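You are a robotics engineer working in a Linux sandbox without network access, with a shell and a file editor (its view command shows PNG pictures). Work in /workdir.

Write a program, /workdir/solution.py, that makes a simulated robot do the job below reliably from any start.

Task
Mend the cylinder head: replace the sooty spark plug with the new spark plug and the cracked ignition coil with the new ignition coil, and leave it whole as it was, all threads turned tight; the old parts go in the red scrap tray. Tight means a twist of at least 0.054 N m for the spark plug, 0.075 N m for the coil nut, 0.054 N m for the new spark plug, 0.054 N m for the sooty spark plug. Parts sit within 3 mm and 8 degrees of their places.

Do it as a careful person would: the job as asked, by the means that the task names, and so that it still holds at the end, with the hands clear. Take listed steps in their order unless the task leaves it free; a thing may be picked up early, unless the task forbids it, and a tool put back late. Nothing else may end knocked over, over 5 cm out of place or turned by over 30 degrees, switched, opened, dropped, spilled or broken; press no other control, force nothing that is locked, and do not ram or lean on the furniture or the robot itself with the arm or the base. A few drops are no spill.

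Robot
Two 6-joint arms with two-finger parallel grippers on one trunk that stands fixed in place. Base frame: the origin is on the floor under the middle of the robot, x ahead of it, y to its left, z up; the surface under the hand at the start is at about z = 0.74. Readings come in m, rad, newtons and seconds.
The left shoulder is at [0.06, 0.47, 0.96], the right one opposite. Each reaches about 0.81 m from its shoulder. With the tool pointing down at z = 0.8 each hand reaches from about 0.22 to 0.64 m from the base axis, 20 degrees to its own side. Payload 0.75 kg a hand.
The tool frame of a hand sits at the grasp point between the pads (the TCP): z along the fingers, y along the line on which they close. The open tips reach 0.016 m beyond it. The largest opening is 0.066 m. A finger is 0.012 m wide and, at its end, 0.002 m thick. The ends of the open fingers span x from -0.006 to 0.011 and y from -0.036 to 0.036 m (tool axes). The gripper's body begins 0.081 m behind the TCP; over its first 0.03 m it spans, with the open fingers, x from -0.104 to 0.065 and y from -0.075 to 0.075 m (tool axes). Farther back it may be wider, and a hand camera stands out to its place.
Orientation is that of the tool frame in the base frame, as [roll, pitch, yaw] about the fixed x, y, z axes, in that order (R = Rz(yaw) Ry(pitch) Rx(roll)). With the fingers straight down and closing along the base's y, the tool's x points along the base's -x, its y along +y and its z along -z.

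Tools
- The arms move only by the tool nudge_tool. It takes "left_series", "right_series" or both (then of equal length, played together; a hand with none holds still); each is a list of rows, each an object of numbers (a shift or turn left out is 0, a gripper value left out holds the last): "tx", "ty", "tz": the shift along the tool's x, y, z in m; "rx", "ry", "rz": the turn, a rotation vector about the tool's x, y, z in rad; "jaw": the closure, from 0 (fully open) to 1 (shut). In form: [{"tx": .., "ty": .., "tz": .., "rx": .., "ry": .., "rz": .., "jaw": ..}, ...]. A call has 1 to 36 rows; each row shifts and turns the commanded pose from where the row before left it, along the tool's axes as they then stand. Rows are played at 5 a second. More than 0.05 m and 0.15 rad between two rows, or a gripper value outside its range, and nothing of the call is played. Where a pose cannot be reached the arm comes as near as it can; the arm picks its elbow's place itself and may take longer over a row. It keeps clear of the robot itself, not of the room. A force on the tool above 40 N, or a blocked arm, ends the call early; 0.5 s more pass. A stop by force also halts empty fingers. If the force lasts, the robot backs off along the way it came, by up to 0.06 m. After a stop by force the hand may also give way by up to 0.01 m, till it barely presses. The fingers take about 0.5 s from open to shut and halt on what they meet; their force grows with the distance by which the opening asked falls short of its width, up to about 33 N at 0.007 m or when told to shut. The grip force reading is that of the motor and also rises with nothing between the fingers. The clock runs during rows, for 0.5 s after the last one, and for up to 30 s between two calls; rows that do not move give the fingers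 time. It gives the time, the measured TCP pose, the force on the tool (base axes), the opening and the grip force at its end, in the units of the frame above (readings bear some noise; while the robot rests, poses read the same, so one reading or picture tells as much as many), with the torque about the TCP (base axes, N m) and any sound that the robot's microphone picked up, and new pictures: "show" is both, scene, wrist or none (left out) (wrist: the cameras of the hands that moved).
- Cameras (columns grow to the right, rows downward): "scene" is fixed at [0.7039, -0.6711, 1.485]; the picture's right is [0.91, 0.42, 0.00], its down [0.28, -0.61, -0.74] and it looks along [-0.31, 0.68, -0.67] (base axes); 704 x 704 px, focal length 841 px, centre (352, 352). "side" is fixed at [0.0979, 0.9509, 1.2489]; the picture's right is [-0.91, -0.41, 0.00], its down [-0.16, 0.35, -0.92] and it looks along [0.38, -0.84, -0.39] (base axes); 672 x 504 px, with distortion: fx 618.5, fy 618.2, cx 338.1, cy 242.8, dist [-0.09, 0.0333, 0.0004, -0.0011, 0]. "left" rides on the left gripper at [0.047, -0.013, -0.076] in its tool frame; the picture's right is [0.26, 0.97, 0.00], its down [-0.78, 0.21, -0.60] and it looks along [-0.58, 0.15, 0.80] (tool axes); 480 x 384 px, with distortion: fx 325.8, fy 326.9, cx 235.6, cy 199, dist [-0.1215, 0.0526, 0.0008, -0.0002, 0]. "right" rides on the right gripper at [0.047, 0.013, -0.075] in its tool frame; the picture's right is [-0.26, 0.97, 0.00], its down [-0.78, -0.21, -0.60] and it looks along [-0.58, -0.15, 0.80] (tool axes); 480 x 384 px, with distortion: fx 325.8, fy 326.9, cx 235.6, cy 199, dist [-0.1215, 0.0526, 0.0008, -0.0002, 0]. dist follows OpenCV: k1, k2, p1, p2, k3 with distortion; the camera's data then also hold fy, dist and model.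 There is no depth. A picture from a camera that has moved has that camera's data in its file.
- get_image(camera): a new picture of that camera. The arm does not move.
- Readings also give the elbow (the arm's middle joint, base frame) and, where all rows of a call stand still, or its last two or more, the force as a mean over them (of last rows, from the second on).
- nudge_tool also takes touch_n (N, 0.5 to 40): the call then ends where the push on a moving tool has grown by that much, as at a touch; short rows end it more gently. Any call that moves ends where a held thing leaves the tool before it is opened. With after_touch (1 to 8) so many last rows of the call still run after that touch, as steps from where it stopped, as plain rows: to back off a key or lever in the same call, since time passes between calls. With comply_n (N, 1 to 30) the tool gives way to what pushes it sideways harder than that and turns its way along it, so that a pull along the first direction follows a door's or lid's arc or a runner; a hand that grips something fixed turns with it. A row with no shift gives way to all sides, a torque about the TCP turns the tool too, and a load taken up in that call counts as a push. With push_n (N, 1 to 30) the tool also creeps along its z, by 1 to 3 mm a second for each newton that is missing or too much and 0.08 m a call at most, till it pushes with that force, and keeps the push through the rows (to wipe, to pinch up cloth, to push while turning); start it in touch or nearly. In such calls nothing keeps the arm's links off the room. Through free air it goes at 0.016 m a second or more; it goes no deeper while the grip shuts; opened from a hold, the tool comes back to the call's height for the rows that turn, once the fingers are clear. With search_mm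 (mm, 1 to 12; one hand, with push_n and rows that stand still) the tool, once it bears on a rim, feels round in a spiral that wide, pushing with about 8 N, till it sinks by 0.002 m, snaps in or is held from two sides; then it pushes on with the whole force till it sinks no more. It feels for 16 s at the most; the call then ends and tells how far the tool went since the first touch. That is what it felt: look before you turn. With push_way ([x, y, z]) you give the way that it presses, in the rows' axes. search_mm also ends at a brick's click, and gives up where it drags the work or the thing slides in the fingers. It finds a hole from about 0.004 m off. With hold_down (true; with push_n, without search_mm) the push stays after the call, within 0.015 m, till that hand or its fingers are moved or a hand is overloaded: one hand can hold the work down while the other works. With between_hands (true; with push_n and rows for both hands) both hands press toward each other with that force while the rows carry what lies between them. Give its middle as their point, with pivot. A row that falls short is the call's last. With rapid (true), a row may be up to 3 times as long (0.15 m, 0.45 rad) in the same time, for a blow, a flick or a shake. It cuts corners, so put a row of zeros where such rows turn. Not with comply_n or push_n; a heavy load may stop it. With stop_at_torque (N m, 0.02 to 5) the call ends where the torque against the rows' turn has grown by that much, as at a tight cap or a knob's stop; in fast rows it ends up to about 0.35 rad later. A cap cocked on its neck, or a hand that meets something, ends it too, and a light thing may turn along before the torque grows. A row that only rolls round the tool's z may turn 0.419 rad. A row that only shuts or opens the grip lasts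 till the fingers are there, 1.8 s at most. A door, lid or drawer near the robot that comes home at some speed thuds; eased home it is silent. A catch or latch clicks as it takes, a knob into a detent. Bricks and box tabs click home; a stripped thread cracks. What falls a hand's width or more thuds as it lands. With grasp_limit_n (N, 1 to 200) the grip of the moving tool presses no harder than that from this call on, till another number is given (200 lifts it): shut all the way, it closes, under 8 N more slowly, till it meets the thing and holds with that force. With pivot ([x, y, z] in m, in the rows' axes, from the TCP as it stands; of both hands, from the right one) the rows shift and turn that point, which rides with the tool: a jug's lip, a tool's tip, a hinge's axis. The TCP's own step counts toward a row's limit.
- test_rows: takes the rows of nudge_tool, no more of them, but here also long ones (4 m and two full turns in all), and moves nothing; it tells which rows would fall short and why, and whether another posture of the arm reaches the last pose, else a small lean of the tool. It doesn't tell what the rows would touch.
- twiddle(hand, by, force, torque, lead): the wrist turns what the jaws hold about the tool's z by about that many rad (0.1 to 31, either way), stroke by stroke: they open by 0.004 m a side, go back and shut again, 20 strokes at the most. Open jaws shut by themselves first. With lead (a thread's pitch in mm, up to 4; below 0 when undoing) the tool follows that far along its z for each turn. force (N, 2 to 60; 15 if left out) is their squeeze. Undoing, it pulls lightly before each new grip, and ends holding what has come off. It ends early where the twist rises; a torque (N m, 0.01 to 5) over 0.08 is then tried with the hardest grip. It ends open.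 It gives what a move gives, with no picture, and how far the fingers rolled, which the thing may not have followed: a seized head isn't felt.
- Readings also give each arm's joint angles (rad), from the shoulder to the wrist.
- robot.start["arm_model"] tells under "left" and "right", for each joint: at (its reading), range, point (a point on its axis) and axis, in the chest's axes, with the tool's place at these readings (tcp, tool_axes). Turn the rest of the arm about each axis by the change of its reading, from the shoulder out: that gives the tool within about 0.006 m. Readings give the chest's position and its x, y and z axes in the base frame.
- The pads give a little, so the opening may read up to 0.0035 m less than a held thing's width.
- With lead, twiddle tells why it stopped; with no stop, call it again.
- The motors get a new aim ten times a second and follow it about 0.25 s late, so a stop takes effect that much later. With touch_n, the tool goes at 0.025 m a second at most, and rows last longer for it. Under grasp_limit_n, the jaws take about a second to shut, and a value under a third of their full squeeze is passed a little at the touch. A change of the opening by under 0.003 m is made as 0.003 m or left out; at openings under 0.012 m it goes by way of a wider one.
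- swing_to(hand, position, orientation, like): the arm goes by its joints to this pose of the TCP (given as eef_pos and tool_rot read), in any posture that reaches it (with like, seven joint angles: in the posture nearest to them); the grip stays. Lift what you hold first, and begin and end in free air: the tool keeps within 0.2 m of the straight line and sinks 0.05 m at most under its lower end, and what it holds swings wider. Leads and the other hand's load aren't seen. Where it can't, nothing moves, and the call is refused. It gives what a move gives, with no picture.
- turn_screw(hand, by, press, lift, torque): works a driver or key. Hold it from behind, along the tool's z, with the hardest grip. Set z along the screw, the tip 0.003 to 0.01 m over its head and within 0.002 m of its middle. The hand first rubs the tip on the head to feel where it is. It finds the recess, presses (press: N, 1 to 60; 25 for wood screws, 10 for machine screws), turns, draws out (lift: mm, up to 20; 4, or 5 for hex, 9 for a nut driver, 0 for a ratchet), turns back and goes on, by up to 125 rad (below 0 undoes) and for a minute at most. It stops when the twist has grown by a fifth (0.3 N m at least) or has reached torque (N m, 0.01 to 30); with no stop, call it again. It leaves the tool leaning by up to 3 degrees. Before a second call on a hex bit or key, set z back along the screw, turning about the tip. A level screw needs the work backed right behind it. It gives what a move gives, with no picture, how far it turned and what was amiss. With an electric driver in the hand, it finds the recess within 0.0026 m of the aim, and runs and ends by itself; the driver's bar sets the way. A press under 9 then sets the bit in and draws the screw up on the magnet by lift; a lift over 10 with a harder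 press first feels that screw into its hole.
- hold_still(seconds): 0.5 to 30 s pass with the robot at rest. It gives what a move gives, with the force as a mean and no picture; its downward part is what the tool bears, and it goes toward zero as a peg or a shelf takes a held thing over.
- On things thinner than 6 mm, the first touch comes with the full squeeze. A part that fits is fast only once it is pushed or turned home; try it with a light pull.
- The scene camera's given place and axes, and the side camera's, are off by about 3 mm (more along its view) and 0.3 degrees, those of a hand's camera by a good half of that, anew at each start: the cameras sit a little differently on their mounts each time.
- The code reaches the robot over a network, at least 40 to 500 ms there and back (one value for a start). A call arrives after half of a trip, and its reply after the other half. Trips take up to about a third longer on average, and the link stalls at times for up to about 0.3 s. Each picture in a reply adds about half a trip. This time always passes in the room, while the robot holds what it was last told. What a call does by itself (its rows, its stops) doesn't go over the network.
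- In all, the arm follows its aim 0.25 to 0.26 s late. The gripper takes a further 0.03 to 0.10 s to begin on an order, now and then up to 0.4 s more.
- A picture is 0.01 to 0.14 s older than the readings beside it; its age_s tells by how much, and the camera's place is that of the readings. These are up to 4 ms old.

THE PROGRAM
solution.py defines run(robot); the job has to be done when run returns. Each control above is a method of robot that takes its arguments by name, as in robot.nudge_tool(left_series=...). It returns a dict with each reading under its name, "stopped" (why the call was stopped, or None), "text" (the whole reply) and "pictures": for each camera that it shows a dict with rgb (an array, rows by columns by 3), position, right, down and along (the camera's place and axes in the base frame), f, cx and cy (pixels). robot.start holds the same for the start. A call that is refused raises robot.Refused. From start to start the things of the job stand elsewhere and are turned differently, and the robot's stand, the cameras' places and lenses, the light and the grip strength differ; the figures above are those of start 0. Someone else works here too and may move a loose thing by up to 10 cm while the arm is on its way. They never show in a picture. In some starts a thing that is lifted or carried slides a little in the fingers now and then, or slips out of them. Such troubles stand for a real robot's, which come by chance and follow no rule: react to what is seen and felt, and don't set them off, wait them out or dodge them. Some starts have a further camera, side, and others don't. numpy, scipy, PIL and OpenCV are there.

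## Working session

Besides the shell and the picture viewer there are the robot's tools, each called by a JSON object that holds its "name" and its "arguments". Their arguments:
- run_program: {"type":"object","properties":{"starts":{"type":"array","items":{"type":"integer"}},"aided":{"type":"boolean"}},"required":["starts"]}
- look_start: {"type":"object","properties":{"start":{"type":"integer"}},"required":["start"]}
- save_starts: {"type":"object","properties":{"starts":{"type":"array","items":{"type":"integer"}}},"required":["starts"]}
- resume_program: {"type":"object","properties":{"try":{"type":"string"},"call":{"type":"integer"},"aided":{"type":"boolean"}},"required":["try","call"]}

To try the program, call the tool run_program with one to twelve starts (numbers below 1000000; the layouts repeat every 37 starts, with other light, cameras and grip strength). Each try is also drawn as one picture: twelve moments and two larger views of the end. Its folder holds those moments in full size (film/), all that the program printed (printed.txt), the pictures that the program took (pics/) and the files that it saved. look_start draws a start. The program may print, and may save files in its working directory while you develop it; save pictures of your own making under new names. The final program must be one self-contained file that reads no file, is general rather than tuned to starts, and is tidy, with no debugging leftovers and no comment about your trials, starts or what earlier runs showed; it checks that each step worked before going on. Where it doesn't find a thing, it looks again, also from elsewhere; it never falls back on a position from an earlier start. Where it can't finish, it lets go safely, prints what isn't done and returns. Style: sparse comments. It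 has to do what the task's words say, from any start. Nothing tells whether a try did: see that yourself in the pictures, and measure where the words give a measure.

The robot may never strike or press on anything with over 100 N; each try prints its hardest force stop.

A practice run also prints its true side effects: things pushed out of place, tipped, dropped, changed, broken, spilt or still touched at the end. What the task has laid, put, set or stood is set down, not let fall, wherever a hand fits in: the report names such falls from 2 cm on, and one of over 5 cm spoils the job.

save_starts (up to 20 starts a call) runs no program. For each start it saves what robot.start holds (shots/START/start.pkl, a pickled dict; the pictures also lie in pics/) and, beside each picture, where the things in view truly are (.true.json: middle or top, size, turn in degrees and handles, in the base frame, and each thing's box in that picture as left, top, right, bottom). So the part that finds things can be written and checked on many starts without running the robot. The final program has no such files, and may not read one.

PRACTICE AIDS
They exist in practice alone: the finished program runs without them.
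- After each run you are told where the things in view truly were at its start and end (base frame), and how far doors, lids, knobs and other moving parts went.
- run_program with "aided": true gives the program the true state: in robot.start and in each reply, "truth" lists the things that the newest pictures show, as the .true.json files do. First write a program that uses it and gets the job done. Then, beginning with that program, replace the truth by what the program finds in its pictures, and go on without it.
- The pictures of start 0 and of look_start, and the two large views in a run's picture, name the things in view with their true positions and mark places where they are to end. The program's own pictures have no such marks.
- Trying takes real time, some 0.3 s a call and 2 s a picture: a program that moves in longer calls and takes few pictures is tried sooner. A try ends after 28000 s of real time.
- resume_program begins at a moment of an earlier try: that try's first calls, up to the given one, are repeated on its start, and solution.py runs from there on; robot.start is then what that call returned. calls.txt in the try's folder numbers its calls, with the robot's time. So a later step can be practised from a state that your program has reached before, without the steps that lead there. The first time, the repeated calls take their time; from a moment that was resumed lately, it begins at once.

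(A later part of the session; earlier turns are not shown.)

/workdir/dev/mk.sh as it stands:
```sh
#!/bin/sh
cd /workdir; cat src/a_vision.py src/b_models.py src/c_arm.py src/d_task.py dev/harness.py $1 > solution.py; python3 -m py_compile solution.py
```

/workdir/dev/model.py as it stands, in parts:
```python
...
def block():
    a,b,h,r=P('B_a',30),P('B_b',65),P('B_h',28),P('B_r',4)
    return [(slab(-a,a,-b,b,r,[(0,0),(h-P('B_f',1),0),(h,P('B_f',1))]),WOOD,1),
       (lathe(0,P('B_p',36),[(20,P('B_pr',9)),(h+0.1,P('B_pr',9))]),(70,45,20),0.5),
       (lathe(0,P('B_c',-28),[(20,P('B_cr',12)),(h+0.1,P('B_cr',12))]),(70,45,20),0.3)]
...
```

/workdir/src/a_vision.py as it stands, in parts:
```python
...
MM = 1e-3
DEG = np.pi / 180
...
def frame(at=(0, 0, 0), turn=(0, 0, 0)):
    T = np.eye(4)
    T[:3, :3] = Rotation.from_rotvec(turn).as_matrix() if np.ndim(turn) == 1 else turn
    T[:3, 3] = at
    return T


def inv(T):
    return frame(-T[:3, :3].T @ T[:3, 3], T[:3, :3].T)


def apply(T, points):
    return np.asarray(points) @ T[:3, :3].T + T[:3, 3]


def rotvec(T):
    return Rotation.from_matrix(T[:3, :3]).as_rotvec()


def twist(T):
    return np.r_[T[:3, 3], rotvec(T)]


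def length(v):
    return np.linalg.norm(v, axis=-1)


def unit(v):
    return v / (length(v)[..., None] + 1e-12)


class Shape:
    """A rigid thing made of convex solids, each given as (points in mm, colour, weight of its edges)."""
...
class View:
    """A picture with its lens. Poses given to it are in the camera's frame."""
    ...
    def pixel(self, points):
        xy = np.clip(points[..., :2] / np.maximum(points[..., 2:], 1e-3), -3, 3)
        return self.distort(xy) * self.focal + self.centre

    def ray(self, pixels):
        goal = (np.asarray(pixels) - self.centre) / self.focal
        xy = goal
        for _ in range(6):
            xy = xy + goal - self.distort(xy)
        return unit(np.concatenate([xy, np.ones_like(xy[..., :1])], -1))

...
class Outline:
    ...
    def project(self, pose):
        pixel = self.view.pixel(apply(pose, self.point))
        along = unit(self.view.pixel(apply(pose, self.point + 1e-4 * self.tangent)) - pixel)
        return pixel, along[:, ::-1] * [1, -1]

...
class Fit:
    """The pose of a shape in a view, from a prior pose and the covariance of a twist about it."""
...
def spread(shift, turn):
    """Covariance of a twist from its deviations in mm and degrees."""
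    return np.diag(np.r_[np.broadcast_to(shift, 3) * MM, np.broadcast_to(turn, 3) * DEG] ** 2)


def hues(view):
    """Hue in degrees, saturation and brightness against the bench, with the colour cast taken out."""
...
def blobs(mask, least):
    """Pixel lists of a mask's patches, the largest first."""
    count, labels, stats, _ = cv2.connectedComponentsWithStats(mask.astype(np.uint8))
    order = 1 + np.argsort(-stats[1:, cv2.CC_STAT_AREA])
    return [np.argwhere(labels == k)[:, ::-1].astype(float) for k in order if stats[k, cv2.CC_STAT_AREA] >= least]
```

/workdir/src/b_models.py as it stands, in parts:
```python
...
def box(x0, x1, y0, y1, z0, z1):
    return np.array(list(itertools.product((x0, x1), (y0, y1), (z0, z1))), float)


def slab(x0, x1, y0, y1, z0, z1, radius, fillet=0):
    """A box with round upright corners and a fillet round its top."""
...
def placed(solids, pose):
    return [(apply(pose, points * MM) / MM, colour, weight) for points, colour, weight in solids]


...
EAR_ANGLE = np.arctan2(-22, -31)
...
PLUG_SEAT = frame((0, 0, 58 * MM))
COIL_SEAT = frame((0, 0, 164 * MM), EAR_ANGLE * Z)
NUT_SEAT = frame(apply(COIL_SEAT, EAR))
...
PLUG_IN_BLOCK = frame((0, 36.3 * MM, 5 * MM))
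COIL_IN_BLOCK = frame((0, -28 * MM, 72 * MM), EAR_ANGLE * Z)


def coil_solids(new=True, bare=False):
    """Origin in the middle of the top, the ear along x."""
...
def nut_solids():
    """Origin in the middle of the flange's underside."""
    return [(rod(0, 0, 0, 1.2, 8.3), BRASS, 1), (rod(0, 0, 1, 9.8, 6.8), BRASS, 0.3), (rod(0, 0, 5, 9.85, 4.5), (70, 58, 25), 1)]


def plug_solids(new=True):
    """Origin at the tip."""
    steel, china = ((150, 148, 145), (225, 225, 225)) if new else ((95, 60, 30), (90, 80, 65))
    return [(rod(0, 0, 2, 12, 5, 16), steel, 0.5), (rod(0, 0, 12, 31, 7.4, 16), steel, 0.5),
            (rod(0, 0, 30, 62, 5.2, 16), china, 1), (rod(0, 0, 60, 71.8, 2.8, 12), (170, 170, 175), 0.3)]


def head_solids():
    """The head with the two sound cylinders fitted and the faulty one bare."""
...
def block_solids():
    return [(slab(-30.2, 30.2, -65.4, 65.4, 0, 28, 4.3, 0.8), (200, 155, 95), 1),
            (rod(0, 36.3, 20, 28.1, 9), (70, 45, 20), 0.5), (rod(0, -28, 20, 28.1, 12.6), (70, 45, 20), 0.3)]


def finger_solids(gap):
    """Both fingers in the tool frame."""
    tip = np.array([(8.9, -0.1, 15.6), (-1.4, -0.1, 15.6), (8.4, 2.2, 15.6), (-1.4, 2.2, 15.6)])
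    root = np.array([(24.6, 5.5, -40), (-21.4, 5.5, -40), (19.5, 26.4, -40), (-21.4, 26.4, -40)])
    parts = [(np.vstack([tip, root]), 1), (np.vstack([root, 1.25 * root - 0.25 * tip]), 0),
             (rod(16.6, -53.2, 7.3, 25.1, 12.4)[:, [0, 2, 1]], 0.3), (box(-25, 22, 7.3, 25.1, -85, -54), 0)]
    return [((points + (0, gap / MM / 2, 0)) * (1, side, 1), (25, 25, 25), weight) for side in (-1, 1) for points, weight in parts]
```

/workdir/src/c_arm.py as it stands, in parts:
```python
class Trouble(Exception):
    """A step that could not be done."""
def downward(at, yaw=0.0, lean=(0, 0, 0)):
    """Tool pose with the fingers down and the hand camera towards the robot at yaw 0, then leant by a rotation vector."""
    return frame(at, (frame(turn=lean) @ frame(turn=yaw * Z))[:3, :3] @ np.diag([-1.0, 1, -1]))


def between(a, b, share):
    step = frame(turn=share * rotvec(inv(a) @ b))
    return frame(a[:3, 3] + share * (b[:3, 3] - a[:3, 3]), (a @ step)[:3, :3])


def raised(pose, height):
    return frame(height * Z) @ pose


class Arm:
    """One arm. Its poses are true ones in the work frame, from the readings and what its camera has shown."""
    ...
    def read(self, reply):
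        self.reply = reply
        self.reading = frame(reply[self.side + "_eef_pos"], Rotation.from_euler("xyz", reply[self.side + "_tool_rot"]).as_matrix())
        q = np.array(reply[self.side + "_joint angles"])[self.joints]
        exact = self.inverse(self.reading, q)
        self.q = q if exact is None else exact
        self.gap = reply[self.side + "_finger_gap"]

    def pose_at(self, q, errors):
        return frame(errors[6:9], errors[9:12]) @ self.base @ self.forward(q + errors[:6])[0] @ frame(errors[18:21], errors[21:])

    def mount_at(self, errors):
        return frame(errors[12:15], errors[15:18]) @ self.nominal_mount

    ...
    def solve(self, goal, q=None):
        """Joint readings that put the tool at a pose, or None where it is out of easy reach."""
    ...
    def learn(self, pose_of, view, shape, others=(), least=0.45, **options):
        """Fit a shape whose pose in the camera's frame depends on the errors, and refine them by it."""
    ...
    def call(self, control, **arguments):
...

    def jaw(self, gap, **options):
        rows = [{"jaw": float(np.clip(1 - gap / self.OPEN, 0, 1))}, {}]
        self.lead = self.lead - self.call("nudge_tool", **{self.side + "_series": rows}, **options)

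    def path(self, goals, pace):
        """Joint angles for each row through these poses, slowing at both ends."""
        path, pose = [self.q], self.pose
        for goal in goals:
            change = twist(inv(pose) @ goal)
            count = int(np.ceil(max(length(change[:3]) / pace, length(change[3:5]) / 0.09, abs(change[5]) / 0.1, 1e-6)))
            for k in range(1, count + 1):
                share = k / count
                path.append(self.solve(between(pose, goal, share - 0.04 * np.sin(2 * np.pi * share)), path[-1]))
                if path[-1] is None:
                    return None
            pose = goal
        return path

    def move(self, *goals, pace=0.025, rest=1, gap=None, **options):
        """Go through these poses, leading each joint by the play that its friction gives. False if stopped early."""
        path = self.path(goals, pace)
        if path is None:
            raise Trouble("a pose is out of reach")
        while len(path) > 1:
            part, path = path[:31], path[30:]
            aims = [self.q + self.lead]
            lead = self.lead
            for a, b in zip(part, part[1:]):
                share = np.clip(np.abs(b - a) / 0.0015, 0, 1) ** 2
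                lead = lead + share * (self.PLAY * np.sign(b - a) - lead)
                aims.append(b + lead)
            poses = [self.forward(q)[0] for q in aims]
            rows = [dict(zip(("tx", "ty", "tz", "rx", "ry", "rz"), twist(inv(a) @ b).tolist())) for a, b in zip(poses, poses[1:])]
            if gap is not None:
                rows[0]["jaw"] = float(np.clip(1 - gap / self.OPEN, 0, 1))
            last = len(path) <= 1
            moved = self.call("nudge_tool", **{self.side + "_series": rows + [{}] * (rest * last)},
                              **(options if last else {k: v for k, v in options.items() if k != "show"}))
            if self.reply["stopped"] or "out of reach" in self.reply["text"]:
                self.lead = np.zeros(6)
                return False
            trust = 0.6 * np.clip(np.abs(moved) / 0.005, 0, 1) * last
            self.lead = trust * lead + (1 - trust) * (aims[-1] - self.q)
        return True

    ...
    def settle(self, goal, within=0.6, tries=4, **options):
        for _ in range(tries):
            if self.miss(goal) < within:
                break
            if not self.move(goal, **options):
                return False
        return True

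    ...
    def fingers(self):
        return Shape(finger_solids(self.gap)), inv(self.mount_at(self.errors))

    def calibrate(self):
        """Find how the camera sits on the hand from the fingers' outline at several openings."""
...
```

View /workdir/dev/m.png

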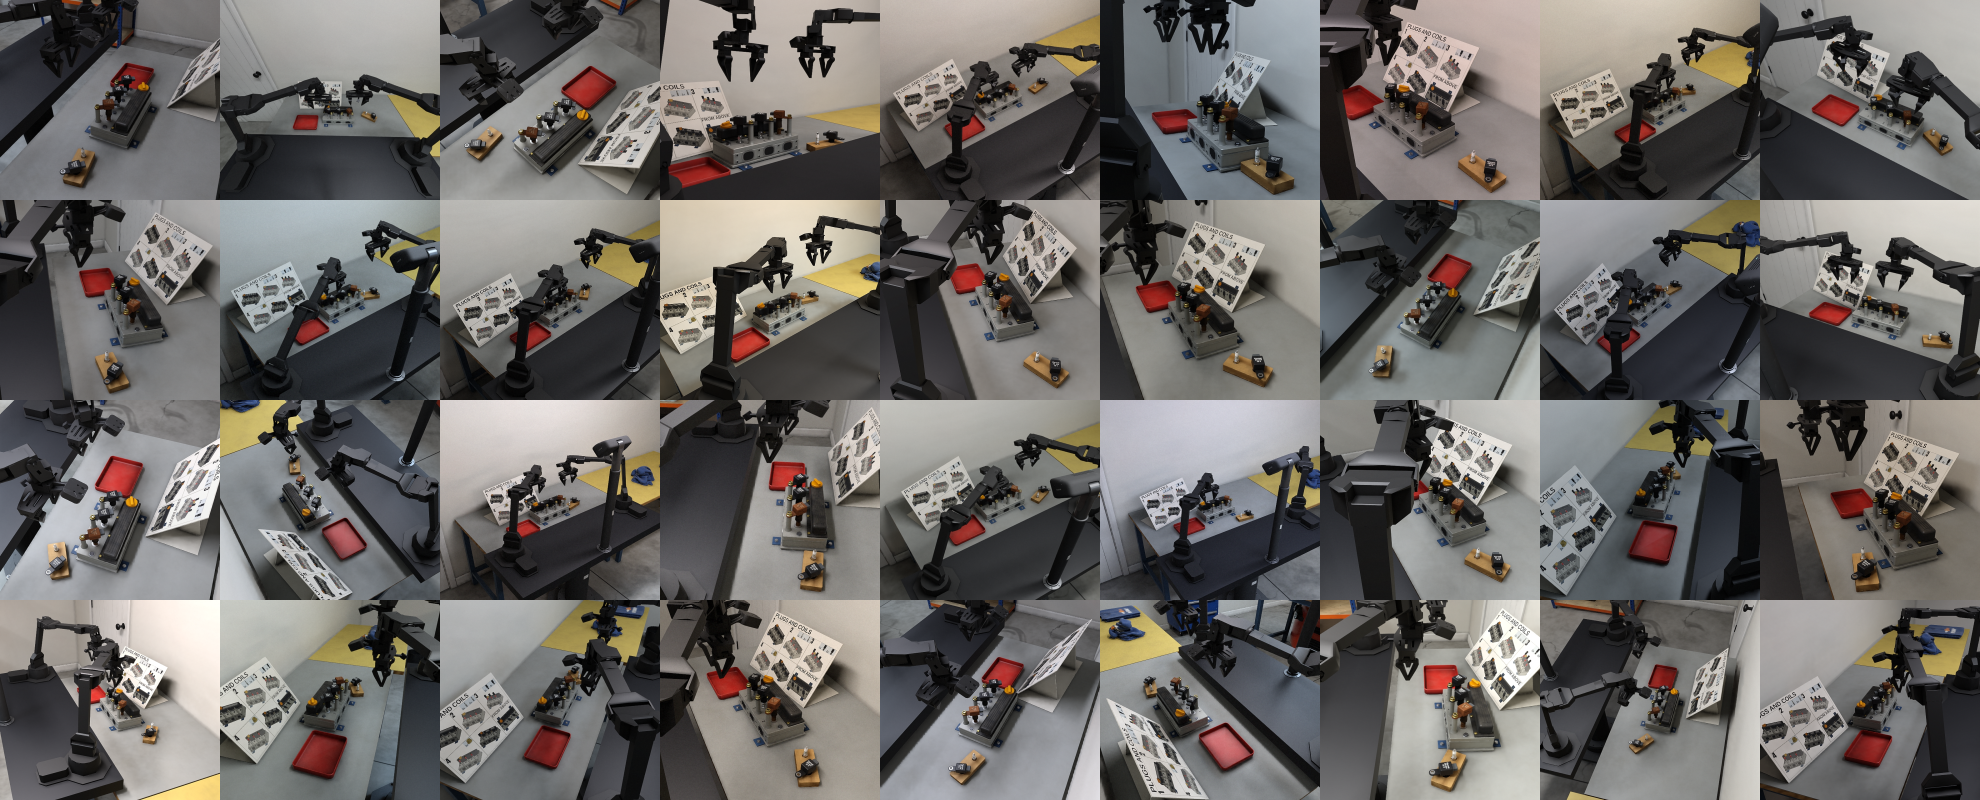

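```bash
cd /workdir && cat > dev/lib.py <<'E'
import pickle,sys
exec(''.join(open('/workdir/src/'+f).read() for f in('a_vision.py','b_models.py','c_arm.py','d_task.py')))
np.set_printoptions(precision=3,suppress=True,linewidth=200)
class Fake:
    def __init__(s,n): s.start=pickle.load(open(f'/workdir/shots/{n}/start.pkl','rb'))
E
python3 - <<'E'
exec(open('dev/lib.py').read())
a=Arm(Fake(25),'right');print(a.pivots,a.limits,a.home[:3,3],sep='\n')
ims=[]
for s in (0,2,19,21,29,32):
    v=View(Fake(s).start['pictures']['scene']);im=(255*(v.rgb[...,::-1]/255.)**.6).astype(np.uint8).copy()
    for x,z,c in((.2,.74,(0,255,0)),(.15,.83,(0,0,255)),(.2,.83,(255,0,0))):
        P=np.c_[np.full(30,x),np.linspace(-.6,.6,30),np.full(30,z)];p=apply(inv(v.pose),P)
        for u in v.pixel(p[p[:,2]>.1]): cv2.circle(im,tuple(u.astype(int)),2,c,-1)
    ims.append(cv2.resize(im,(520,520)))
cv2.imwrite('dev/m.png',np.vstack([np.hstack(ims[:3]),np.hstack(ims[3:])]))
E
```

```text
[[ 0.06  -0.47   0.912]
 [ 0.06  -0.47   0.96 ]
 [ 0.121 -0.397  1.25 ]
 [ 0.247 -0.245  1.28 ]
 [ 0.311 -0.169  1.296]
 [ 0.31  -0.17   1.191]]
[[-3.054  3.054]
 [-1.815  1.222]
 [ 0.035  3.107]
 [-3.054  3.054]
 [-1.833  2.199]
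 [-3.054  3.054]]
[ 0.309 -0.171  1.096]
```

View /workdir/dev/m.png

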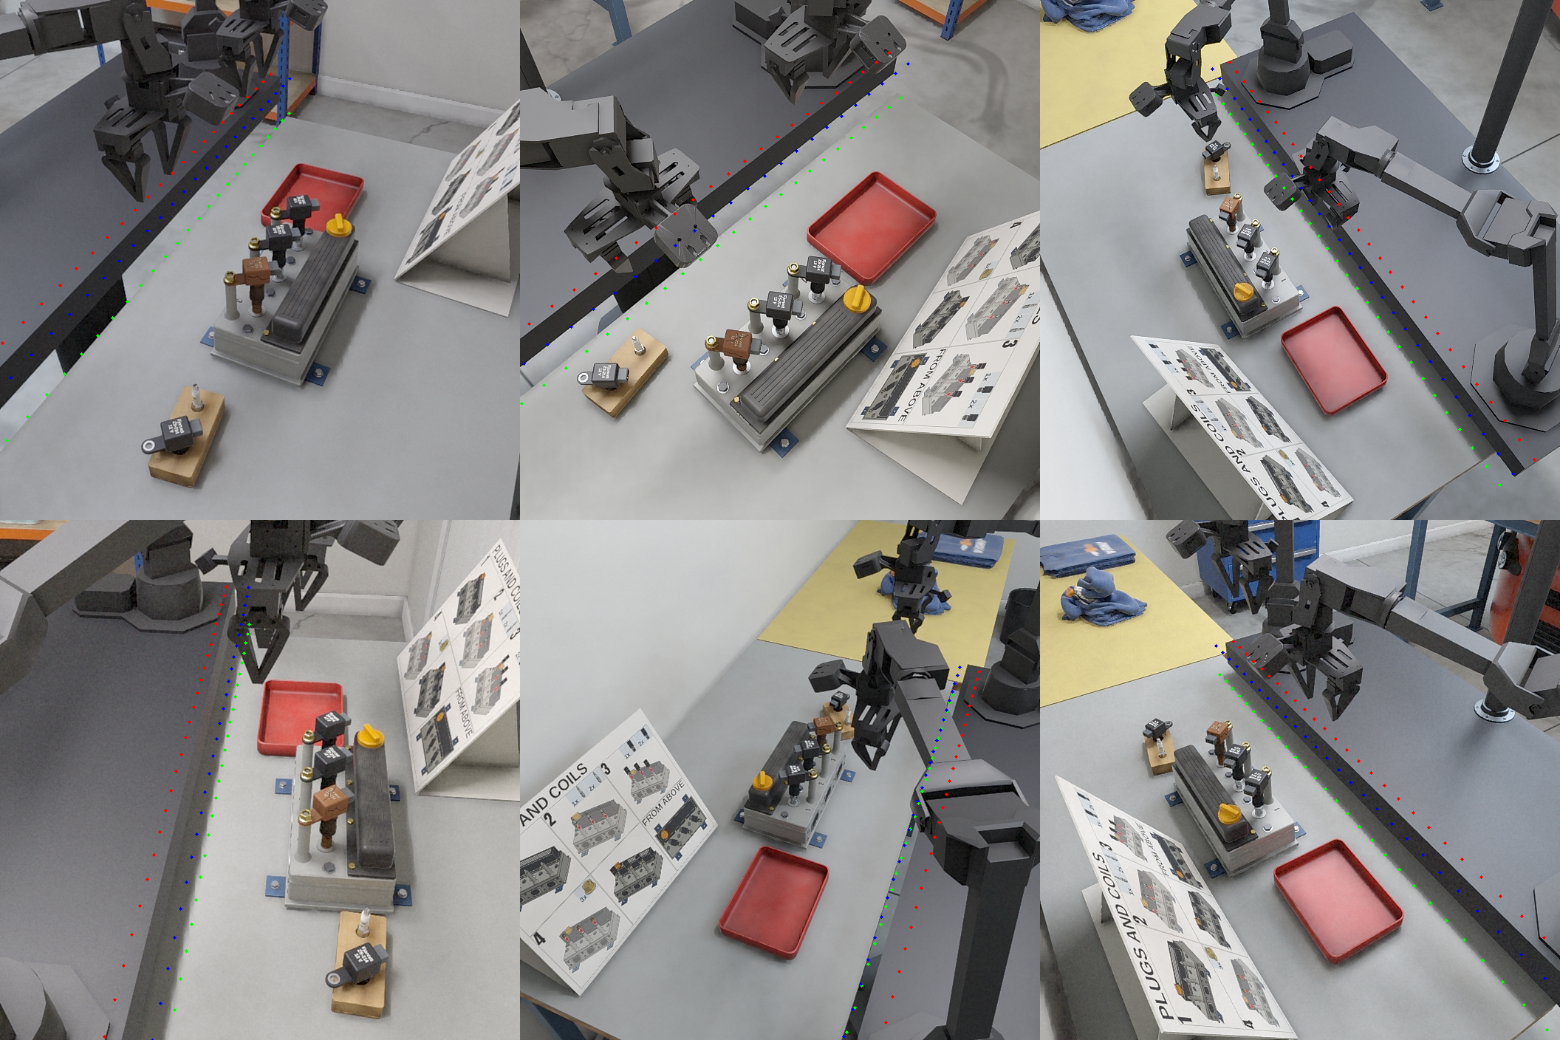

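```bash
cd /workdir && python3 - <<'E'
s=open('src/c_arm.py').read()
old=s[s.index("    def path(self"):s.index("    def move(self")]
new='''    def path(self, goals, pace, swing):
        """Joint angles for each row through these poses, on straight lines or by the joints, slowing at both ends."""
        path, pose = [self.q], self.pose
        for goal in goals:
            change = twist(inv(pose) @ goal)
            count = int(np.ceil(max(length(change[:3]) / pace, length(change[3:5]) / 0.09, abs(change[5]) / 0.1, 1e-6)))
            first, last = path[-1], self.solve(goal, path[-1]) if swing else path[-1]
            for k in range(1, count + 1):
                if last is None:
                    return None
                share = k / count - 0.04 * np.sin(2 * np.pi * k / count)
                path.append(first + share * (last - first) if swing else self.solve(between(pose, goal, share), path[-1]))
                if path[-1] is None:
                    return None
            pose = goal
        return path

'''
s=s.replace(old,new)
s=s.replace("pace=0.025, rest=1, gap=None, **options","pace=0.03, rest=1, gap=None, swing=False, **options").replace("self.path(goals, pace)","self.path(goals, pace, swing)")
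s=s.replace('''            rows = [dict(zip(("tx", "ty", "tz", "rx", "ry", "rz"), twist(inv(a) @ b).tolist())) for a, b in zip(poses, poses[1:])]
''','''            steps = [twist(inv(a) @ b) for a, b in zip(poses, poses[1:])]
            rows = [dict(zip(("tx", "ty", "tz", "rx", "ry", "rz"), step.tolist())) for step in steps]
            rapid = any(length(step[:3]) > 0.049 or length(step[3:]) > 0.149 for step in steps)
''')
s=s.replace('''rows[0]["jaw"] = float(np.clip(1 - gap / self.OPEN, 0, 1))''','''rows[0].update(self.opening(gap))''')
s=s.replace('''rows + [{}] * (rest * last)},
''','''rows + [{}] * (rest * last)}, rapid=bool(rapid),
''')
s=s.replace('''    def jaw(self, gap, **options):
        rows = [{"jaw": float(np.clip(1 - gap / self.OPEN, 0, 1))}, {}]
        self.lead = self.lead - self.call("nudge_tool", **{self.side + "_series": rows}, **options)
''','''    def opening(self, gap):
        return {"jaw": float(np.clip(1 - gap / self.OPEN, 0, 1))}

    def jaw(self, gap, **options):
        self.lead = self.lead - self.call("nudge_tool", **{self.side + "_series": [self.opening(gap)]}, **options)

    @staticmethod
    def roll(angle, pace=0.41):
        count = int(np.ceil(abs(angle) / pace))
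        return [{"rz": float(angle / count)}] * count

    def spin(self, rows, **options):
        """Rows that only roll the hand and work the jaws, which leave the other joints' commands as they are."""
        self.lead = (self.lead - self.call("nudge_tool", **{self.side + "_series": rows}, **options)) * [1, 1, 1, 1, 1, 0]
        if self.reply["stopped"]:
            self.lead = np.zeros(6)
        return not self.reply["stopped"]
''')
open('src/c_arm.py','w').write(s)

s=open('src/b_models.py').read()
s=s.replace('''def finger_solids''','''def tray_solids():
    return [(slab(-75, 75, -100, 100, 0, 30, 14), (185, 45, 40), 1)]


def finger_solids''')
open('src/b_models.py','w').write(s)
E
python3 - <<'E'
exec(open('/workdir/dev/lib.py').read())
import json,glob
ims=[]
for s in (2,19,32):
    v=View(Fake(s).start['pictures']['scene']);im=(255*(v.rgb[...,::-1]/255.)**.6).astype(np.uint8).copy()
    t=[t for t in json.load(open(glob.glob(f'/workdir/shots/{s}/pics/*scene*.true.json')[0])) ]
    if s==2: print(str(t)[:300])
    tr=json.load(open(glob.glob(f'/workdir/shots/{s}/pics/*scene*.true.json')[0]))
    tr=tr if isinstance(tr,list) else tr['things']
    c=[t for t in tr if 'tray' in t['name'] and 'centre' in t][0];print(c)
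    pose=inv(v.pose)@frame((*c['centre'][:2],.74))
    f=Fit(v,Shape(tray_solids()),pose,spread((5,5,5),(.5,.5,2)),reach=8);print(f.quality,twist(inv(pose)@f.pose))
    k=3;im=cv2.resize(im,None,fx=k,fy=k,interpolation=cv2.INTER_CUBIC);P=f.outline.project(f.pose)[0]*k+1
    for u in P: cv2.circle(im,tuple(u.astype(int)),1,(0,255,0),-1)
    x,y=P.mean(0).astype(int);ims.append(cv2.copyMakeBorder(im,300,300,300,300,0)[y:y+600,x:x+600])
cv2.imwrite('/workdir/dev/m.png',np.hstack(ims))
E
```

```text
['time_s', 'things']
{'name': 'red scrap tray', 'centre': [0.39, 0.275, 0.755], 'size': [0.2, 0.15, 0.03], 'yaw': -90.0, 'tilt': 0, 'foot_top_z': [0.74, 0.77], 'box': [388, 232, 564, 387]}
0.4658119658119658 [-0.002  0.     0.008  0.003  0.008  0.004]
{'name': 'red scrap tray', 'centre': [0.34, 0.225, 0.755], 'size': [0.2, 0.15, 0.03], 'yaw': -90.0, 'tilt': 0, 'foot_top_z': [0.74, 0.77], 'box': [326, 414, 471, 563]}
0.7095238095238096 [-0.001 -0.003 -0.01   0.002 -0.016  0.   ]
{'name': 'red scrap tray', 'centre': [0.34, 0.175, 0.755], 'size': [0.2, 0.15, 0.03], 'yaw': -90.0, 'tilt': 0, 'foot_top_z': [0.74, 0.77], 'box': [316, 431, 493, 602]}
0.7333333333333333 [-0.002  0.    -0.008  0.001 -0.013 -0.001]
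```

View /workdir/dev/m.png

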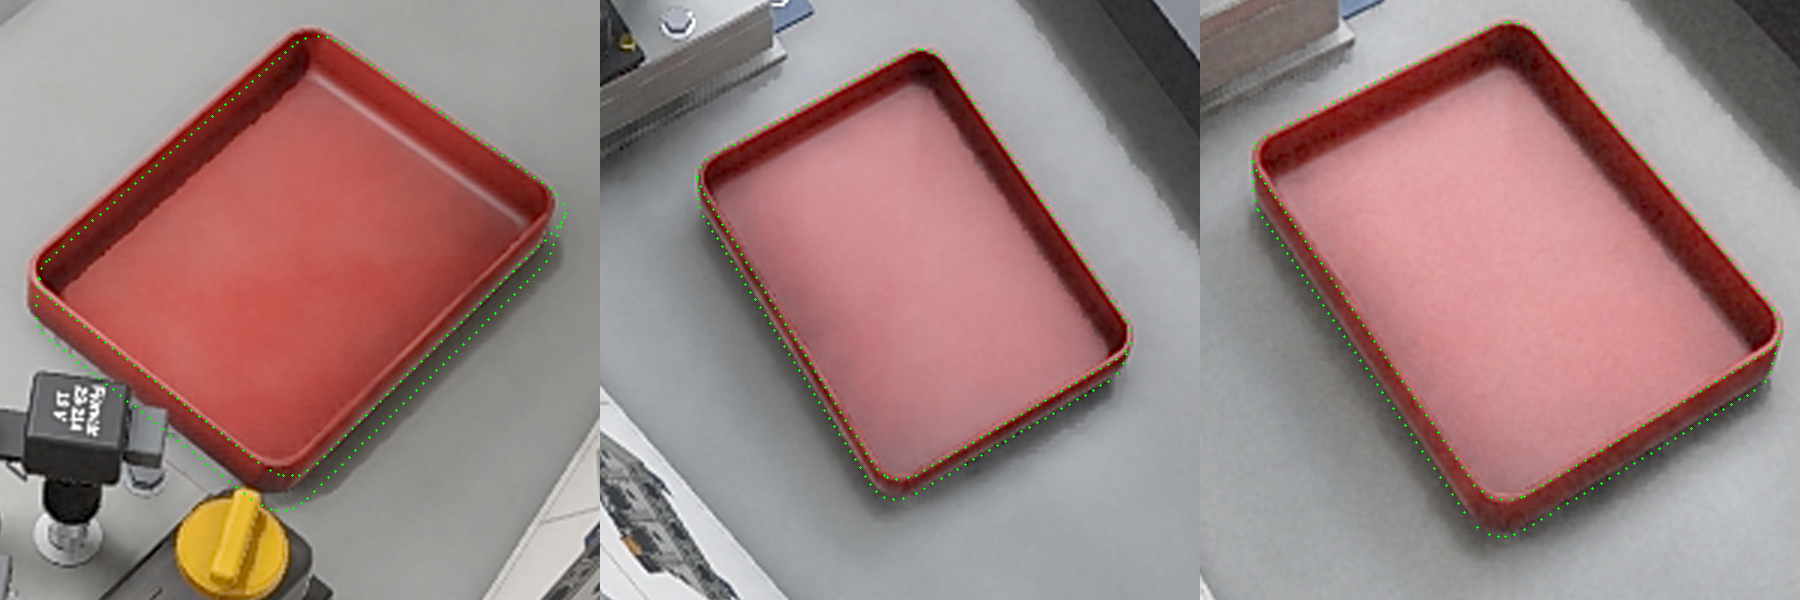

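```bash
cd /workdir && python3 - <<'E'
s=open('src/b_models.py').read()
a=s.index('def tray_solids');b=s.index('def finger_solids')
s=s[:a]+s[b:]
s=s.replace('''COIL_IN_BLOCK = frame((0, -28 * MM, 72 * MM), EAR_ANGLE * Z)
''','''COIL_IN_BLOCK = frame((0, -28 * MM, 72 * MM), EAR_ANGLE * Z)
BLOCK_HALF, TRAY_HALF = np.array([30, 65]) * MM, np.array([75, 100]) * MM
TRAY_FLOOR, TRAY_RIM = 4 * MM, 30 * MM
''')
open('src/b_models.py','w').write(s)
E
cat > src/d_task.py <<'E'


class Part:
    """A loose part. Its pose is in the work frame, or in the tool's while it is held."""

    def __init__(self, name, solids, grip, width, pose=None):
        self.name, self.solids, self.shape = name, solids, Shape(solids)
        self.grip, self.width, self.pose = grip, width, pose
        self.place = "block" if pose is None else "head"


def outside(points, low, high):
    """Distance of points from an upright box, below zero inside it."""
    beyond = np.maximum(np.array(low) - points, points - np.array(high))
    return length(beyond.clip(0)) + beyond.max(-1).clip(max=0)


def heading(pose):
    return np.arctan2(pose[1, 0], pose[0, 0])


class Job:
    GRIPPER = np.vstack([box(-104, 65, -75, 75, -111, -81), box(-104, 65, 0, 0, -111, -81), box(-25, 25, -45, 45, -45, -45),
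                         box(-40, 40, -50, 50, -200, -150)]) * MM

    def __init__(self, robot):
        self.arm, self.spare_arm = Arm(robot, "right"), Arm(robot, "left")
        nut_grip, coil_grip, plug_grip = (downward(np.array(at) * MM, np.pi) for at in ((0, 0, 19), (-3, 0, -6), (-1, 0, 65)))
        self.nut = Part("coil nut", nut_solids(), nut_grip, 13 * MM, NUT_SEAT @ frame(turn=-30 * DEG * Z * 0))
        self.old_coil = Part("cracked ignition coil", coil_solids(False), coil_grip, 30 * MM, COIL_SEAT)
        self.old_plug = Part("sooty spark plug", plug_solids(False), plug_grip, 10.4 * MM, PLUG_SEAT)
        self.new_coil = Part("new ignition coil", coil_solids(bare=True), coil_grip, 30 * MM)
        self.new_plug = Part("new spark plug", plug_solids(), plug_grip, 10.4 * MM)
        self.parts = [self.nut, self.old_coil, self.old_plug, self.new_plug, self.new_coil]
        self.held = self.block = self.tray = None
        self.scrap = []

    def solids_in(self, place):
        return [solid for part in self.parts if part.place == place for solid in placed(part.solids, part.pose)]

    def head(self):
        return Shape(head_solids() + self.solids_in("head"))

    def spares(self):
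        homes = ((self.new_plug, PLUG_IN_BLOCK), (self.new_coil, COIL_IN_BLOCK))
        return Shape(block_solids() + [solid for part, home in homes if part.place == "block" for solid in placed(part.solids, home)])

    def in_hand(self):
        things = [self.arm.fingers()]
        if self.held:
            things.append((self.held.shape, things[0][1] @ self.held.pose))
        return things

    def on_plane(self, view, pixels, height):
        camera = self.arm.camera
        rays = view.ray(pixels) @ camera[:3, :3].T
        return camera[:3, 3] + rays * ((height - camera[2, 3]) / np.minimum(rays[..., 2], -0.05))[..., None]

    def from_base(self, point):
        return apply(self.arm.base, point)

    def go(self, *goals, **options):
        if not self.arm.move(*goals, **options):
            raise Trouble("the arm was stopped on its way: %s" % self.arm.reply["stopped"])

    def travel(self, goal, **options):
        """Go over everything on the bench to a pose."""
        pose = self.arm.pose
        hang = 0.016 if self.held is None else apply(self.held.pose, self.held.shape.points)[:, 2].max()
        line = np.linspace(pose[:3, 3], goal[:3, 3], 20)
        near_head = outside(line[:, :2], (-0.05, -0.05), (0.095, 0.22)).min() < 0.085
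        height = (0.178 if near_head else 0.09) + hang
        over = [raised(p, height - p[2, 3]) for p in (pose, goal) if p[2, 3] < height - 0.003]
        self.go(*over, goal, **options)

    def see_head(self, **options):
        arm = self.arm
        return arm.learn(lambda e: inv(arm.pose_at(arm.q, e) @ arm.mount_at(e)), arm.view(), self.head(), self.in_hand(), **options)

    def see(self, shape, pose, cov, **options):
        """Fit a thing near a pose in the work frame."""
        camera = self.arm.camera
        fit = Fit(self.arm.view(), shape, inv(camera) @ pose, cov, self.in_hand(), **options)
        fit.pose = camera @ fit.pose
        return fit

    def see_held(self, cov):
        part, (fingers, hand) = self.held, self.arm.fingers()
        grip = inv(part.pose)
        lever = np.block([[grip[:3, :3], np.cross(grip[:3, 3], grip[:3, :3].T).T], [np.zeros((3, 3)), grip[:3, :3]]])
        fit = Fit(self.arm.view(), part.shape, hand @ part.pose, lever @ cov @ lever.T, [(fingers, hand)], reach=8)
        if fit.quality > 0.45:
            part.pose = inv(hand) @ fit.pose
        return fit

    def footprint(self, mask, dark, half, height):
        """The likeliest pose of an oblong of this colour on the bench, and the share of it that shows."""
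        cell, view, camera = 0.003, self.arm.view(), self.arm.camera
        xs, ys = (camera[k, 3] + np.arange(-150, 151) * cell for k in (0, 1))
        points = apply(inv(camera), np.stack([*np.meshgrid(xs, ys), np.full((301, 301), height)], -1))
        pixels = np.where(points[..., 2:] > 0.7 * length(points)[..., None], view.pixel(points), -9).astype(np.float32)
        votes = cv2.remap(np.where(mask, 1, np.where(dark, 0, -1)).astype(np.float32), pixels[..., 0], pixels[..., 1], cv2.INTER_LINEAR)
        reach = int(length(half) / cell) + 6
        grid = np.stack(np.meshgrid(*[np.arange(-reach, reach + 1) * cell] * 2), -1)
        best = (-1, None)
        for yaw in np.arange(-90, 90, 5) * DEG:
            beyond = outside(grid @ frame(turn=yaw * Z)[:2, :2], -half, half)
            kernel = np.where(beyond < 0, 1, np.where(beyond < 5 * cell, -1, 0)).astype(np.float32)
            score = cv2.filter2D(votes, -1, kernel, borderType=cv2.BORDER_CONSTANT) / (kernel > 0).sum()
            row, column = np.unravel_index(score.argmax(), score.shape)
            if score.max() > best[0]:
                best = (score.max(), frame((xs[column], ys[row], 0), yaw * Z))
        return best[::-1]

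    def find_head(self):
        arm = self.arm
        self.spare_arm.move(downward((0.27, 0.55, 1.12), -0.3), pace=0.04)
        self.go(downward((0.36, -0.42, 1.05)), pace=0.04)
        arm.calibrate()
        for x, y in ((0.34, -0.14), (0.38, -0.22), (0.3, -0.05), (0.42, -0.3)):
            self.go(downward((x, y, 1.05)), pace=0.04, rest=2, show="wrist")
            view = arm.view()
            hue, saturation, _ = hues(view)
            best = None
            for patch in blobs((hue > 9) & (hue < 27) & (saturation > 0.45), 150)[:4]:
                spot = self.on_plane(view, patch.mean(0), 0.895)
                for yaw in np.array([0, -15, 15, -30, 30]) * DEG:
                    pose = inv(arm.camera) @ frame(spot - 0.155 * Z, yaw * Z)
                    fit = Fit(view, self.head(), pose, spread((20, 20, 10), (4, 4, 8)), self.in_hand(), search=20, reach=12)
                    if fit.count > 300 and (best is None or fit.quality > best.quality):
                        best = fit
                    if best and best.quality > 0.6:
                        break
            if best and best.quality > 0.55:
                found = arm.camera @ best.pose
                top = apply(found, 0.15 * Z)
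                arm.base = inv(frame(top - 0.15 * Z, rotvec(found) * Z))
                self.see_head(start=best.pose, reach=3)
                return
        raise Trouble("the cylinder head was not found")

    def survey_head(self):
        for at, yaw in (((-0.05, 0.02, 0.24), -40), ((-0.03, -0.03, 0.21), 85), ((-0.04, -0.01, 0.2), 30)):
            self.go(downward(at, yaw * DEG), rest=2, show="wrist")
            self.see_head(search=16)

    def see_block(self):
        """Look for the block in the present view; True where it was found."""
        if self.block is not None:
            fit = self.see(self.spares(), self.block, spread((4, 4, 3), (0.6, 0.6, 3)), reach=10)
            if fit.quality > 0.55 and fit.count > 100:
                self.block = fit.pose
                return True
        hue, saturation, value = hues(self.arm.view())
        wood = (hue > 22) & (hue < 45) & (saturation > 0.3)
        pose, share = self.footprint(wood, value < 0.4, BLOCK_HALF + 0.002, 0.02)
        if share < 0.3:
            return False
        fits = [self.see(self.spares(), pose @ frame(turn=yaw * Z), spread((10, 10, 4), (0.7, 0.7, 6)), search=12, reach=10) for yaw in (0, np.pi)]
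        fit = max(fits, key=lambda fit: fit.quality)
        if fit.quality > 0.5:
            self.block = fit.pose
        return fit.quality > 0.5

    def find_block(self):
        for x, y, yaw in ((0.27, -0.3, 0), (0.3, -0.42, 0), (0.3, -0.2, 0), (0.36, -0.3, 2.5), (0.4, -0.35, 0)):
            self.travel(downward(self.from_base((x, y, 1.04)), yaw), pace=0.04, gap=Arm.OPEN, rest=2, show="wrist")
            if self.see_block():
                return
        raise Trouble("the spares block was not found")

    def see_tray(self, least):
        hue, saturation, value = hues(self.arm.view())
        red = (np.abs(hue + 2) < 14) & (saturation > 0.25)
        pose, share = self.footprint(red, value < 0.4, TRAY_HALF, TRAY_RIM)
        if share > least:
            self.tray = pose
        return share > least

    def reach_for(self, grip, gap, look, hover=0.022):
        """Bring the open fingers round a part, steered by what the camera shows on the way down."""
        self.travel(raised(grip(), hover), gap=gap, rest=2, show="wrist")
        look()
        self.arm.settle(raised(grip(), hover), within=1.2, tries=2)
        self.go(grip(), pace=0.01)
        self.arm.settle(grip(), within=0.8, tries=2)

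    def take(self, part):
        """Shut the fingers on a part; True where something of its width is between them."""
        self.arm.jaw(0)
        if not -0.003 < self.arm.gap - part.width < 0.005:
            return False
        pose = inv(self.arm.pose) @ part.pose
        pose[1, 3] = 0
        self.held, part.pose, part.place = part, pose, "hand"
        return True

    def release(self, place, gap):
        part, self.held = self.held, None
        part.pose, part.place = self.arm.pose @ part.pose, place
        self.arm.jaw(gap)

    def holding(self):
        return self.arm.gap > self.held.width - 0.0035

    def strokes(self, part, angle, count, **options):
        """Turn a part by gripping, rolling the hand, opening and rolling back. False where that was stopped."""
        arm = self.arm
        stroke = [arm.opening(0)] + arm.roll(angle) + [arm.opening(part.width + 0.007)] + arm.roll(-angle)
        return arm.spin(stroke * count, **options)

    def lifts(self, part, height):
        """Grip a part and pull lightly; True where it comes along."""
        arm = self.arm
        if not self.take(part):
            raise Trouble("the fingers missed the " + part.name)
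        start = arm.pose
        arm.move(raised(start, height), pace=0.005, rest=2)
        if arm.pose[2, 3] - start[2, 3] > 0.6 * height and self.holding():
            return True
        self.go(start)
        self.release("head", part.width + 0.007)
        return False

    def undo_nut(self):
        arm, nut, sweep = self.arm, self.nut, 90 * DEG

        def grip(turns=0, yaw=-sweep / 2):
            return raised(NUT_SEAT, min(turns * 1.25, 7) * MM) @ frame(turn=yaw * Z) @ nut.grip

        self.reach_for(grip, 0.022, self.see_head)
        for batch in range(1, 25):
            if not self.strokes(nut, -sweep, 3):
                raise Trouble("the nut could not be turned")
            turns = 3 * batch * sweep / (2 * np.pi)
            if turns >= 5.9:
                self.go(grip(turns, 0))
                nut.pose = raised(NUT_SEAT, 7 * MM)
                if self.lifts(nut, 0.01):
                    return
            arm.settle(grip(turns), within=1, tries=1)
        raise Trouble("the nut did not come off")

    def park_nut(self):
        arm = self.arm
        spots = np.array(list(itertools.product(np.arange(-0.12, 0.07, 0.02), np.arange(-0.34, -0.14, 0.02), [0])))
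        room = np.minimum(outside(apply(inv(self.block), spots)[:, :2], -BLOCK_HALF, BLOCK_HALF), spots[:, 0] - self.from_base((0.22, 0, 0))[0])
        spot = spots[np.argmax(np.minimum(room, 0.08) - 0.1 * length(spots))]
        goal = frame(spot, np.pi * Z) @ self.nut.grip
        self.travel(raised(goal, 0.02))
        arm.move(raised(goal, -0.006), pace=0.004, touch_n=4)
        self.release("bench", 0.035)
        self.go(raised(arm.pose, 0.04), rest=2, show="wrist")

    def pull_coil(self):
        arm, coil = self.arm, self.old_coil
        self.reach_for(lambda: COIL_SEAT @ coil.grip, 0.046, self.see_head, hover=0.03)
        if not self.take(coil):
            raise Trouble("the fingers missed the coil")
        start = arm.pose
        arm.move(raised(start, 0.02), pace=0.004, rest=2)
        self.go(raised(start, 0.05), pace=0.008, rest=2, show="wrist")

    def plug_yaw(self, sweep):
        """The hand's yaw over the plug from which a stroke lies evenly in the wrist's range."""
        return self.arm.solve(downward((0, 0, 0.125)))[5] + sweep / 2

    def undo_plug(self):
        arm, plug, sweep = self.arm, self.old_plug, -300 * DEG
        yaw = self.plug_yaw(sweep)

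        def grip(turns=0):
            return raised(PLUG_SEAT, turns * MM) @ frame(turn=(yaw - np.pi) * Z) @ plug.grip

        self.travel(downward((-0.02, -0.01, 0.19), 0.3), gap=0.03, rest=2, show="wrist")
        self.see_head()
        self.reach_for(grip, 0.02, self.see_head, hover=0.026)
        for stroke in range(1, 30):
            if not self.strokes(plug, sweep, 1):
                raise Trouble("the plug could not be turned")
            turns = stroke * abs(sweep) / (2 * np.pi)
            arm.settle(grip(turns), within=1, tries=1)
            plug.pose = raised(PLUG_SEAT, turns * MM)
            if turns >= 3 and self.lifts(plug, 0.008):
                return
        raise Trouble("the plug did not come out")

    def clearance(self, pose):
        points = apply(pose, self.GRIPPER)
        return min(outside(points, (-0.05, -0.055, 0), (0.097, 0.22, 0.07)).min(), outside(points, (-0.045, -0.035, 0), (0.09, 0.21, 0.165)).min(),
                   outside(apply(inv(self.arm.base), points), (-1, -1, 0), (0.175, 1, 0.835)).min(), points[:, 2].min() - TRAY_RIM)

    def plan_scrap(self):
        """A leaning pose within reach that sets the held part on the tray's floor, away from its walls and from other scrap."""
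        arm, part = self.arm, self.held
        shoulder = self.from_base(arm.pivots[1])
        body = apply(part.pose, part.shape.points)
        margin = 0.008 + np.abs(body[:, :2]).max() / 2
        plans = []
        for x, y, lean in itertools.product(np.arange(-0.05, 0.051, 0.01), np.arange(-0.08, 0.061, 0.01), np.arange(40, 66, 5) * DEG):
            spot = apply(self.tray, (x, y, 0))
            way = unit((spot - shoulder) * [1, 1, 0])
            pose = downward(spot, np.arctan2(way[1], way[0]), lean * np.cross(way, Z))
            pose = raised(pose, TRAY_FLOOR - apply(pose, body)[:, 2].min())
            rest = spot + np.linspace(-0.015, 0.06, 6)[:, None] * way
            walls = -outside(apply(inv(self.tray), rest)[:, :2], -TRAY_HALF, TRAY_HALF).max() - margin
            apart = min([length(rest[:, None] - other).min() for other in self.scrap], default=1)
            if walls > 0 and length(apply(raised(pose, 0.045), -0.2 * Z) - shoulder) < 0.6:
                plans.append((min(walls, 0.012) + 2 * min(self.clearance(pose), 0.015) + 0.5 * min(apart, 0.055) - 0.02 * abs(lean - 52 * DEG), pose, rest))
        for _, pose, rest in sorted(plans, key=lambda plan: -plan[0]):
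            q = arm.solve(pose, np.r_[arm.q[:3], 0, 0.5, 0])
            if q is not None and q[4] > 0.15 and arm.solve(raised(pose, 0.045), q) is not None:
                return pose, rest
        raise Trouble("the tray is out of reach")

    def discard(self):
        arm, part = self.arm, self.held
        shoulder = self.from_base(arm.pivots[1])
        gate = np.array([max(-0.13, self.from_base((0.27, 0, 0))[0]), 0, 0.25])
        way = unit((np.array([-0.04, 0.36, 0]) - shoulder) * [1, 1, 0])
        yaw = np.arctan2(way[1], way[0])
        lookout = downward(gate + (0, 0.08, 0), yaw, 25 * DEG * np.cross(way, Z))
        self.go(raised(arm.pose, 0.24 - arm.pose[2, 3]), downward(gate, yaw), lookout, rest=2, show="wrist")
        if not self.see_tray(0.2):
            raise Trouble("the tray was not found")
        pose, rest = self.plan_scrap()
        self.go(raised(pose, 0.045), swing=True, pace=0.02, rest=2, show="wrist")
        arm.move(raised(pose, -0.003), pace=0.006, touch_n=5)
        self.release("tray", part.width + 0.025)
        self.scrap.append(rest)
        self.go(raised(arm.pose @ frame(-0.02 * Z), 0.05), pace=0.015)
        self.go(lookout, swing=True, gap=Arm.OPEN, rest=2, show="wrist")
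        self.go(downward(gate, yaw))

    def fetch_spare(self, part, home):
        arm = self.arm

        def grip():
            pose = self.block @ home
            if part is self.new_plug:
                pose = frame(pose[:3, 3], np.pi * Z)
            part.pose = pose
            return pose @ part.grip

        self.travel(raised(grip(), 0.07), gap=Arm.OPEN, pace=0.04, rest=2, show="wrist")
        if not self.see_block():
            self.find_block()
        self.reach_for(grip, part.width + 0.024, self.see_block, hover=0.028)
        if not self.take(part):
            raise Trouble("the fingers missed the " + part.name)
        self.go(raised(arm.pose, 0.04), pace=0.008, rest=2, show="wrist")
E
python3 - <<'E'
exec(open('/workdir/dev/lib.py').read())
import json,glob,time
seen=set()
for s in range(37):
    tr=json.load(open(glob.glob(f'/workdir/shots/{s}/pics/*scene*.true.json')[0]))['things']
    h=[t for t in tr if t['name']=='cylinder head'][0]['centre']
    if tuple(h) in seen: continue
    seen.add(tuple(h))
    j=Job(Fake(s));o=np.array(h)-[.022,.082,.074];j.arm.base=frame(-o);j.tray=frame((-.043,.362,0))
    j.arm.q=j.arm.solve(downward((-.1,.05,.25),1.1))
    for p in (j.old_coil,j.old_plug):
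        j.held=p;p.pose=inv(p.grip);t=time.process_time()
        try:
            pose,rest=j.plan_scrap();j.scrap.append(rest)
            print(s,h[:2],p.name[:5],(pose[:3,3]-j.tray[:3,3])*1e3//1,'lean %.0f clear %.0f'%(np.arccos(-pose[2,2])/DEG,j.clearance(pose)*1e3),j.arm.solve(pose,np.r_[j.arm.q[:3],0,.5,0]).round(2),'%.1fs'%(time.process_time()-t),'lookout q',j.arm.q.round(2)[3:])
        except Trouble as e: print(s,h,e)
E
```

```text
0 [0.455, -0.005, 0.814] the tray is out of reach
0 [0.455, -0.005] sooty [-50. -70.  49.] lean 50 clear 14 [ 1.18  1.15  0.79  0.    0.33 -0.  ] 0.3s lookout q [-0.    1.6  -0.09]
1 [0.405, -0.055] crack [-30. -11.  56.] lean 50 clear 1 [ 1.22  1.13  0.82  0.    0.33 -0.  ] 0.6s lookout q [ 0.    1.44 -0.06]
1 [0.405, -0.055] sooty [-40. -11.  52.] lean 45 clear 8 [ 1.23  1.16  0.72  0.    0.48 -0.  ] 0.4s lookout q [ 0.    1.44 -0.06]
4 [0.405, -0.005] crack [-30. -51.  57.] lean 55 clear -12 [ 1.23  1.15  0.82 -0.    0.21 -0.  ] 0.5s lookout q [ 0.    1.53 -0.01]
4 [0.405, -0.005] sooty [-50. -51.  49.] lean 50 clear 4 [ 1.25  1.16  0.78 -0.    0.33 -0.  ] 0.4s lookout q [ 0.    1.53 -0.01]
6 [0.455, -0.105] crack [-30.  -1.  56.] lean 45 clear 15 [ 1.14  1.07  0.88  0.    0.4  -0.  ] 0.3s lookout q [-0.    1.42 -0.22]
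6 [0.455, -0.105] sooty [-40.  19.  49.] lean 50 clear 21 [ 1.16  1.13  0.85  0.    0.3  -0.  ] 0.6s lookout q [-0.    1.42 -0.22]
8 [0.405, 0.045, 0.814] the tray is out of reach
8 [0.405, 0.045, 0.814] the tray is out of reach
10 [0.405, -0.155] crack [10.  9. 56.] lean 45 clear 17 [ 1.12  0.92  1.21  0.    0.23 -0.  ] 0.4s lookout q [-0.    1.34 -0.2 ]
10 [0.405, -0.155] sooty [-30.  19.  52.] lean 45 clear 19 [ 1.18  0.9   1.25  0.    0.2  -0.  ] 0.4s lookout q [-0.    1.34 -0.2 ]
11 [0.405, -0.105] crack [-21.  -1.  59.] lean 40 clear 12 [ 1.19  1.03  0.92  0.    0.5  -0.  ] 0.4s lookout q [-0.    1.38 -0.12]
11 [0.405, -0.105] sooty [10.  9. 56.] lean 40 clear 20 [ 1.15  1.15  0.68  0.    0.61 -0.  ] 0.4s lookout q [-0.    1.38 -0.12]
23 [0.505, -0.055] crack [-30. -51.  56.] lean 50 clear 7 [ 1.07  1.16  0.76 -0.    0.35 -0.  ] 0.3s lookout q [-0.    1.57 -0.23]
23 [0.505, -0.055] sooty [-50. -41.  49.] lean 50 clear 21 [ 1.1   1.17  0.76 -0.    0.34 -0.  ] 0.3s lookout q [-0.    1.57 -0.23]
26 [0.505, -0.155] crack [-21.  -1.  56.] lean 50 clear 15 [ 1.03  0.99  1.11  0.    0.17 -0.  ] 0.2s lookout q [-0.    1.42 -0.38]
26 [0.505, -0.155] sooty [-40.  19.  49.] lean 50 clear 21 [ 1.07  1.03  1.05  0.    0.19 -0.  ] 0.3s lookout q [-0.    1.42 -0.38]
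29 [0.455, -0.055] crack [-30. -51.  59.] lean 40 clear 3 [ 1.14  1.12  0.74  0.    0.58 -0.  ] 0.5s lookout q [-0.    1.49 -0.15]
29 [0.455, -0.055] sooty [-50. -21.  49.] lean 50 clear 14 [ 1.18  1.16  0.79  0.    0.33 -0.  ] 0.3s lookout q [-0.    1.49 -0.15]
35 [0.455, -0.155] crack [-21.  -1.  59.] lean 40 clear 12 [ 1.09  0.93  1.12  0.    0.39 -0.  ] 0.3s lookout q [-0.    1.37 -0.3 ]
35 [0.455, -0.155] sooty [20.  9. 52.] lean 45 clear 17 [ 1.05  1.03  0.99  0.    0.34 -0.  ] 0.3s lookout q [-0.    1.37 -0.3 ]
```

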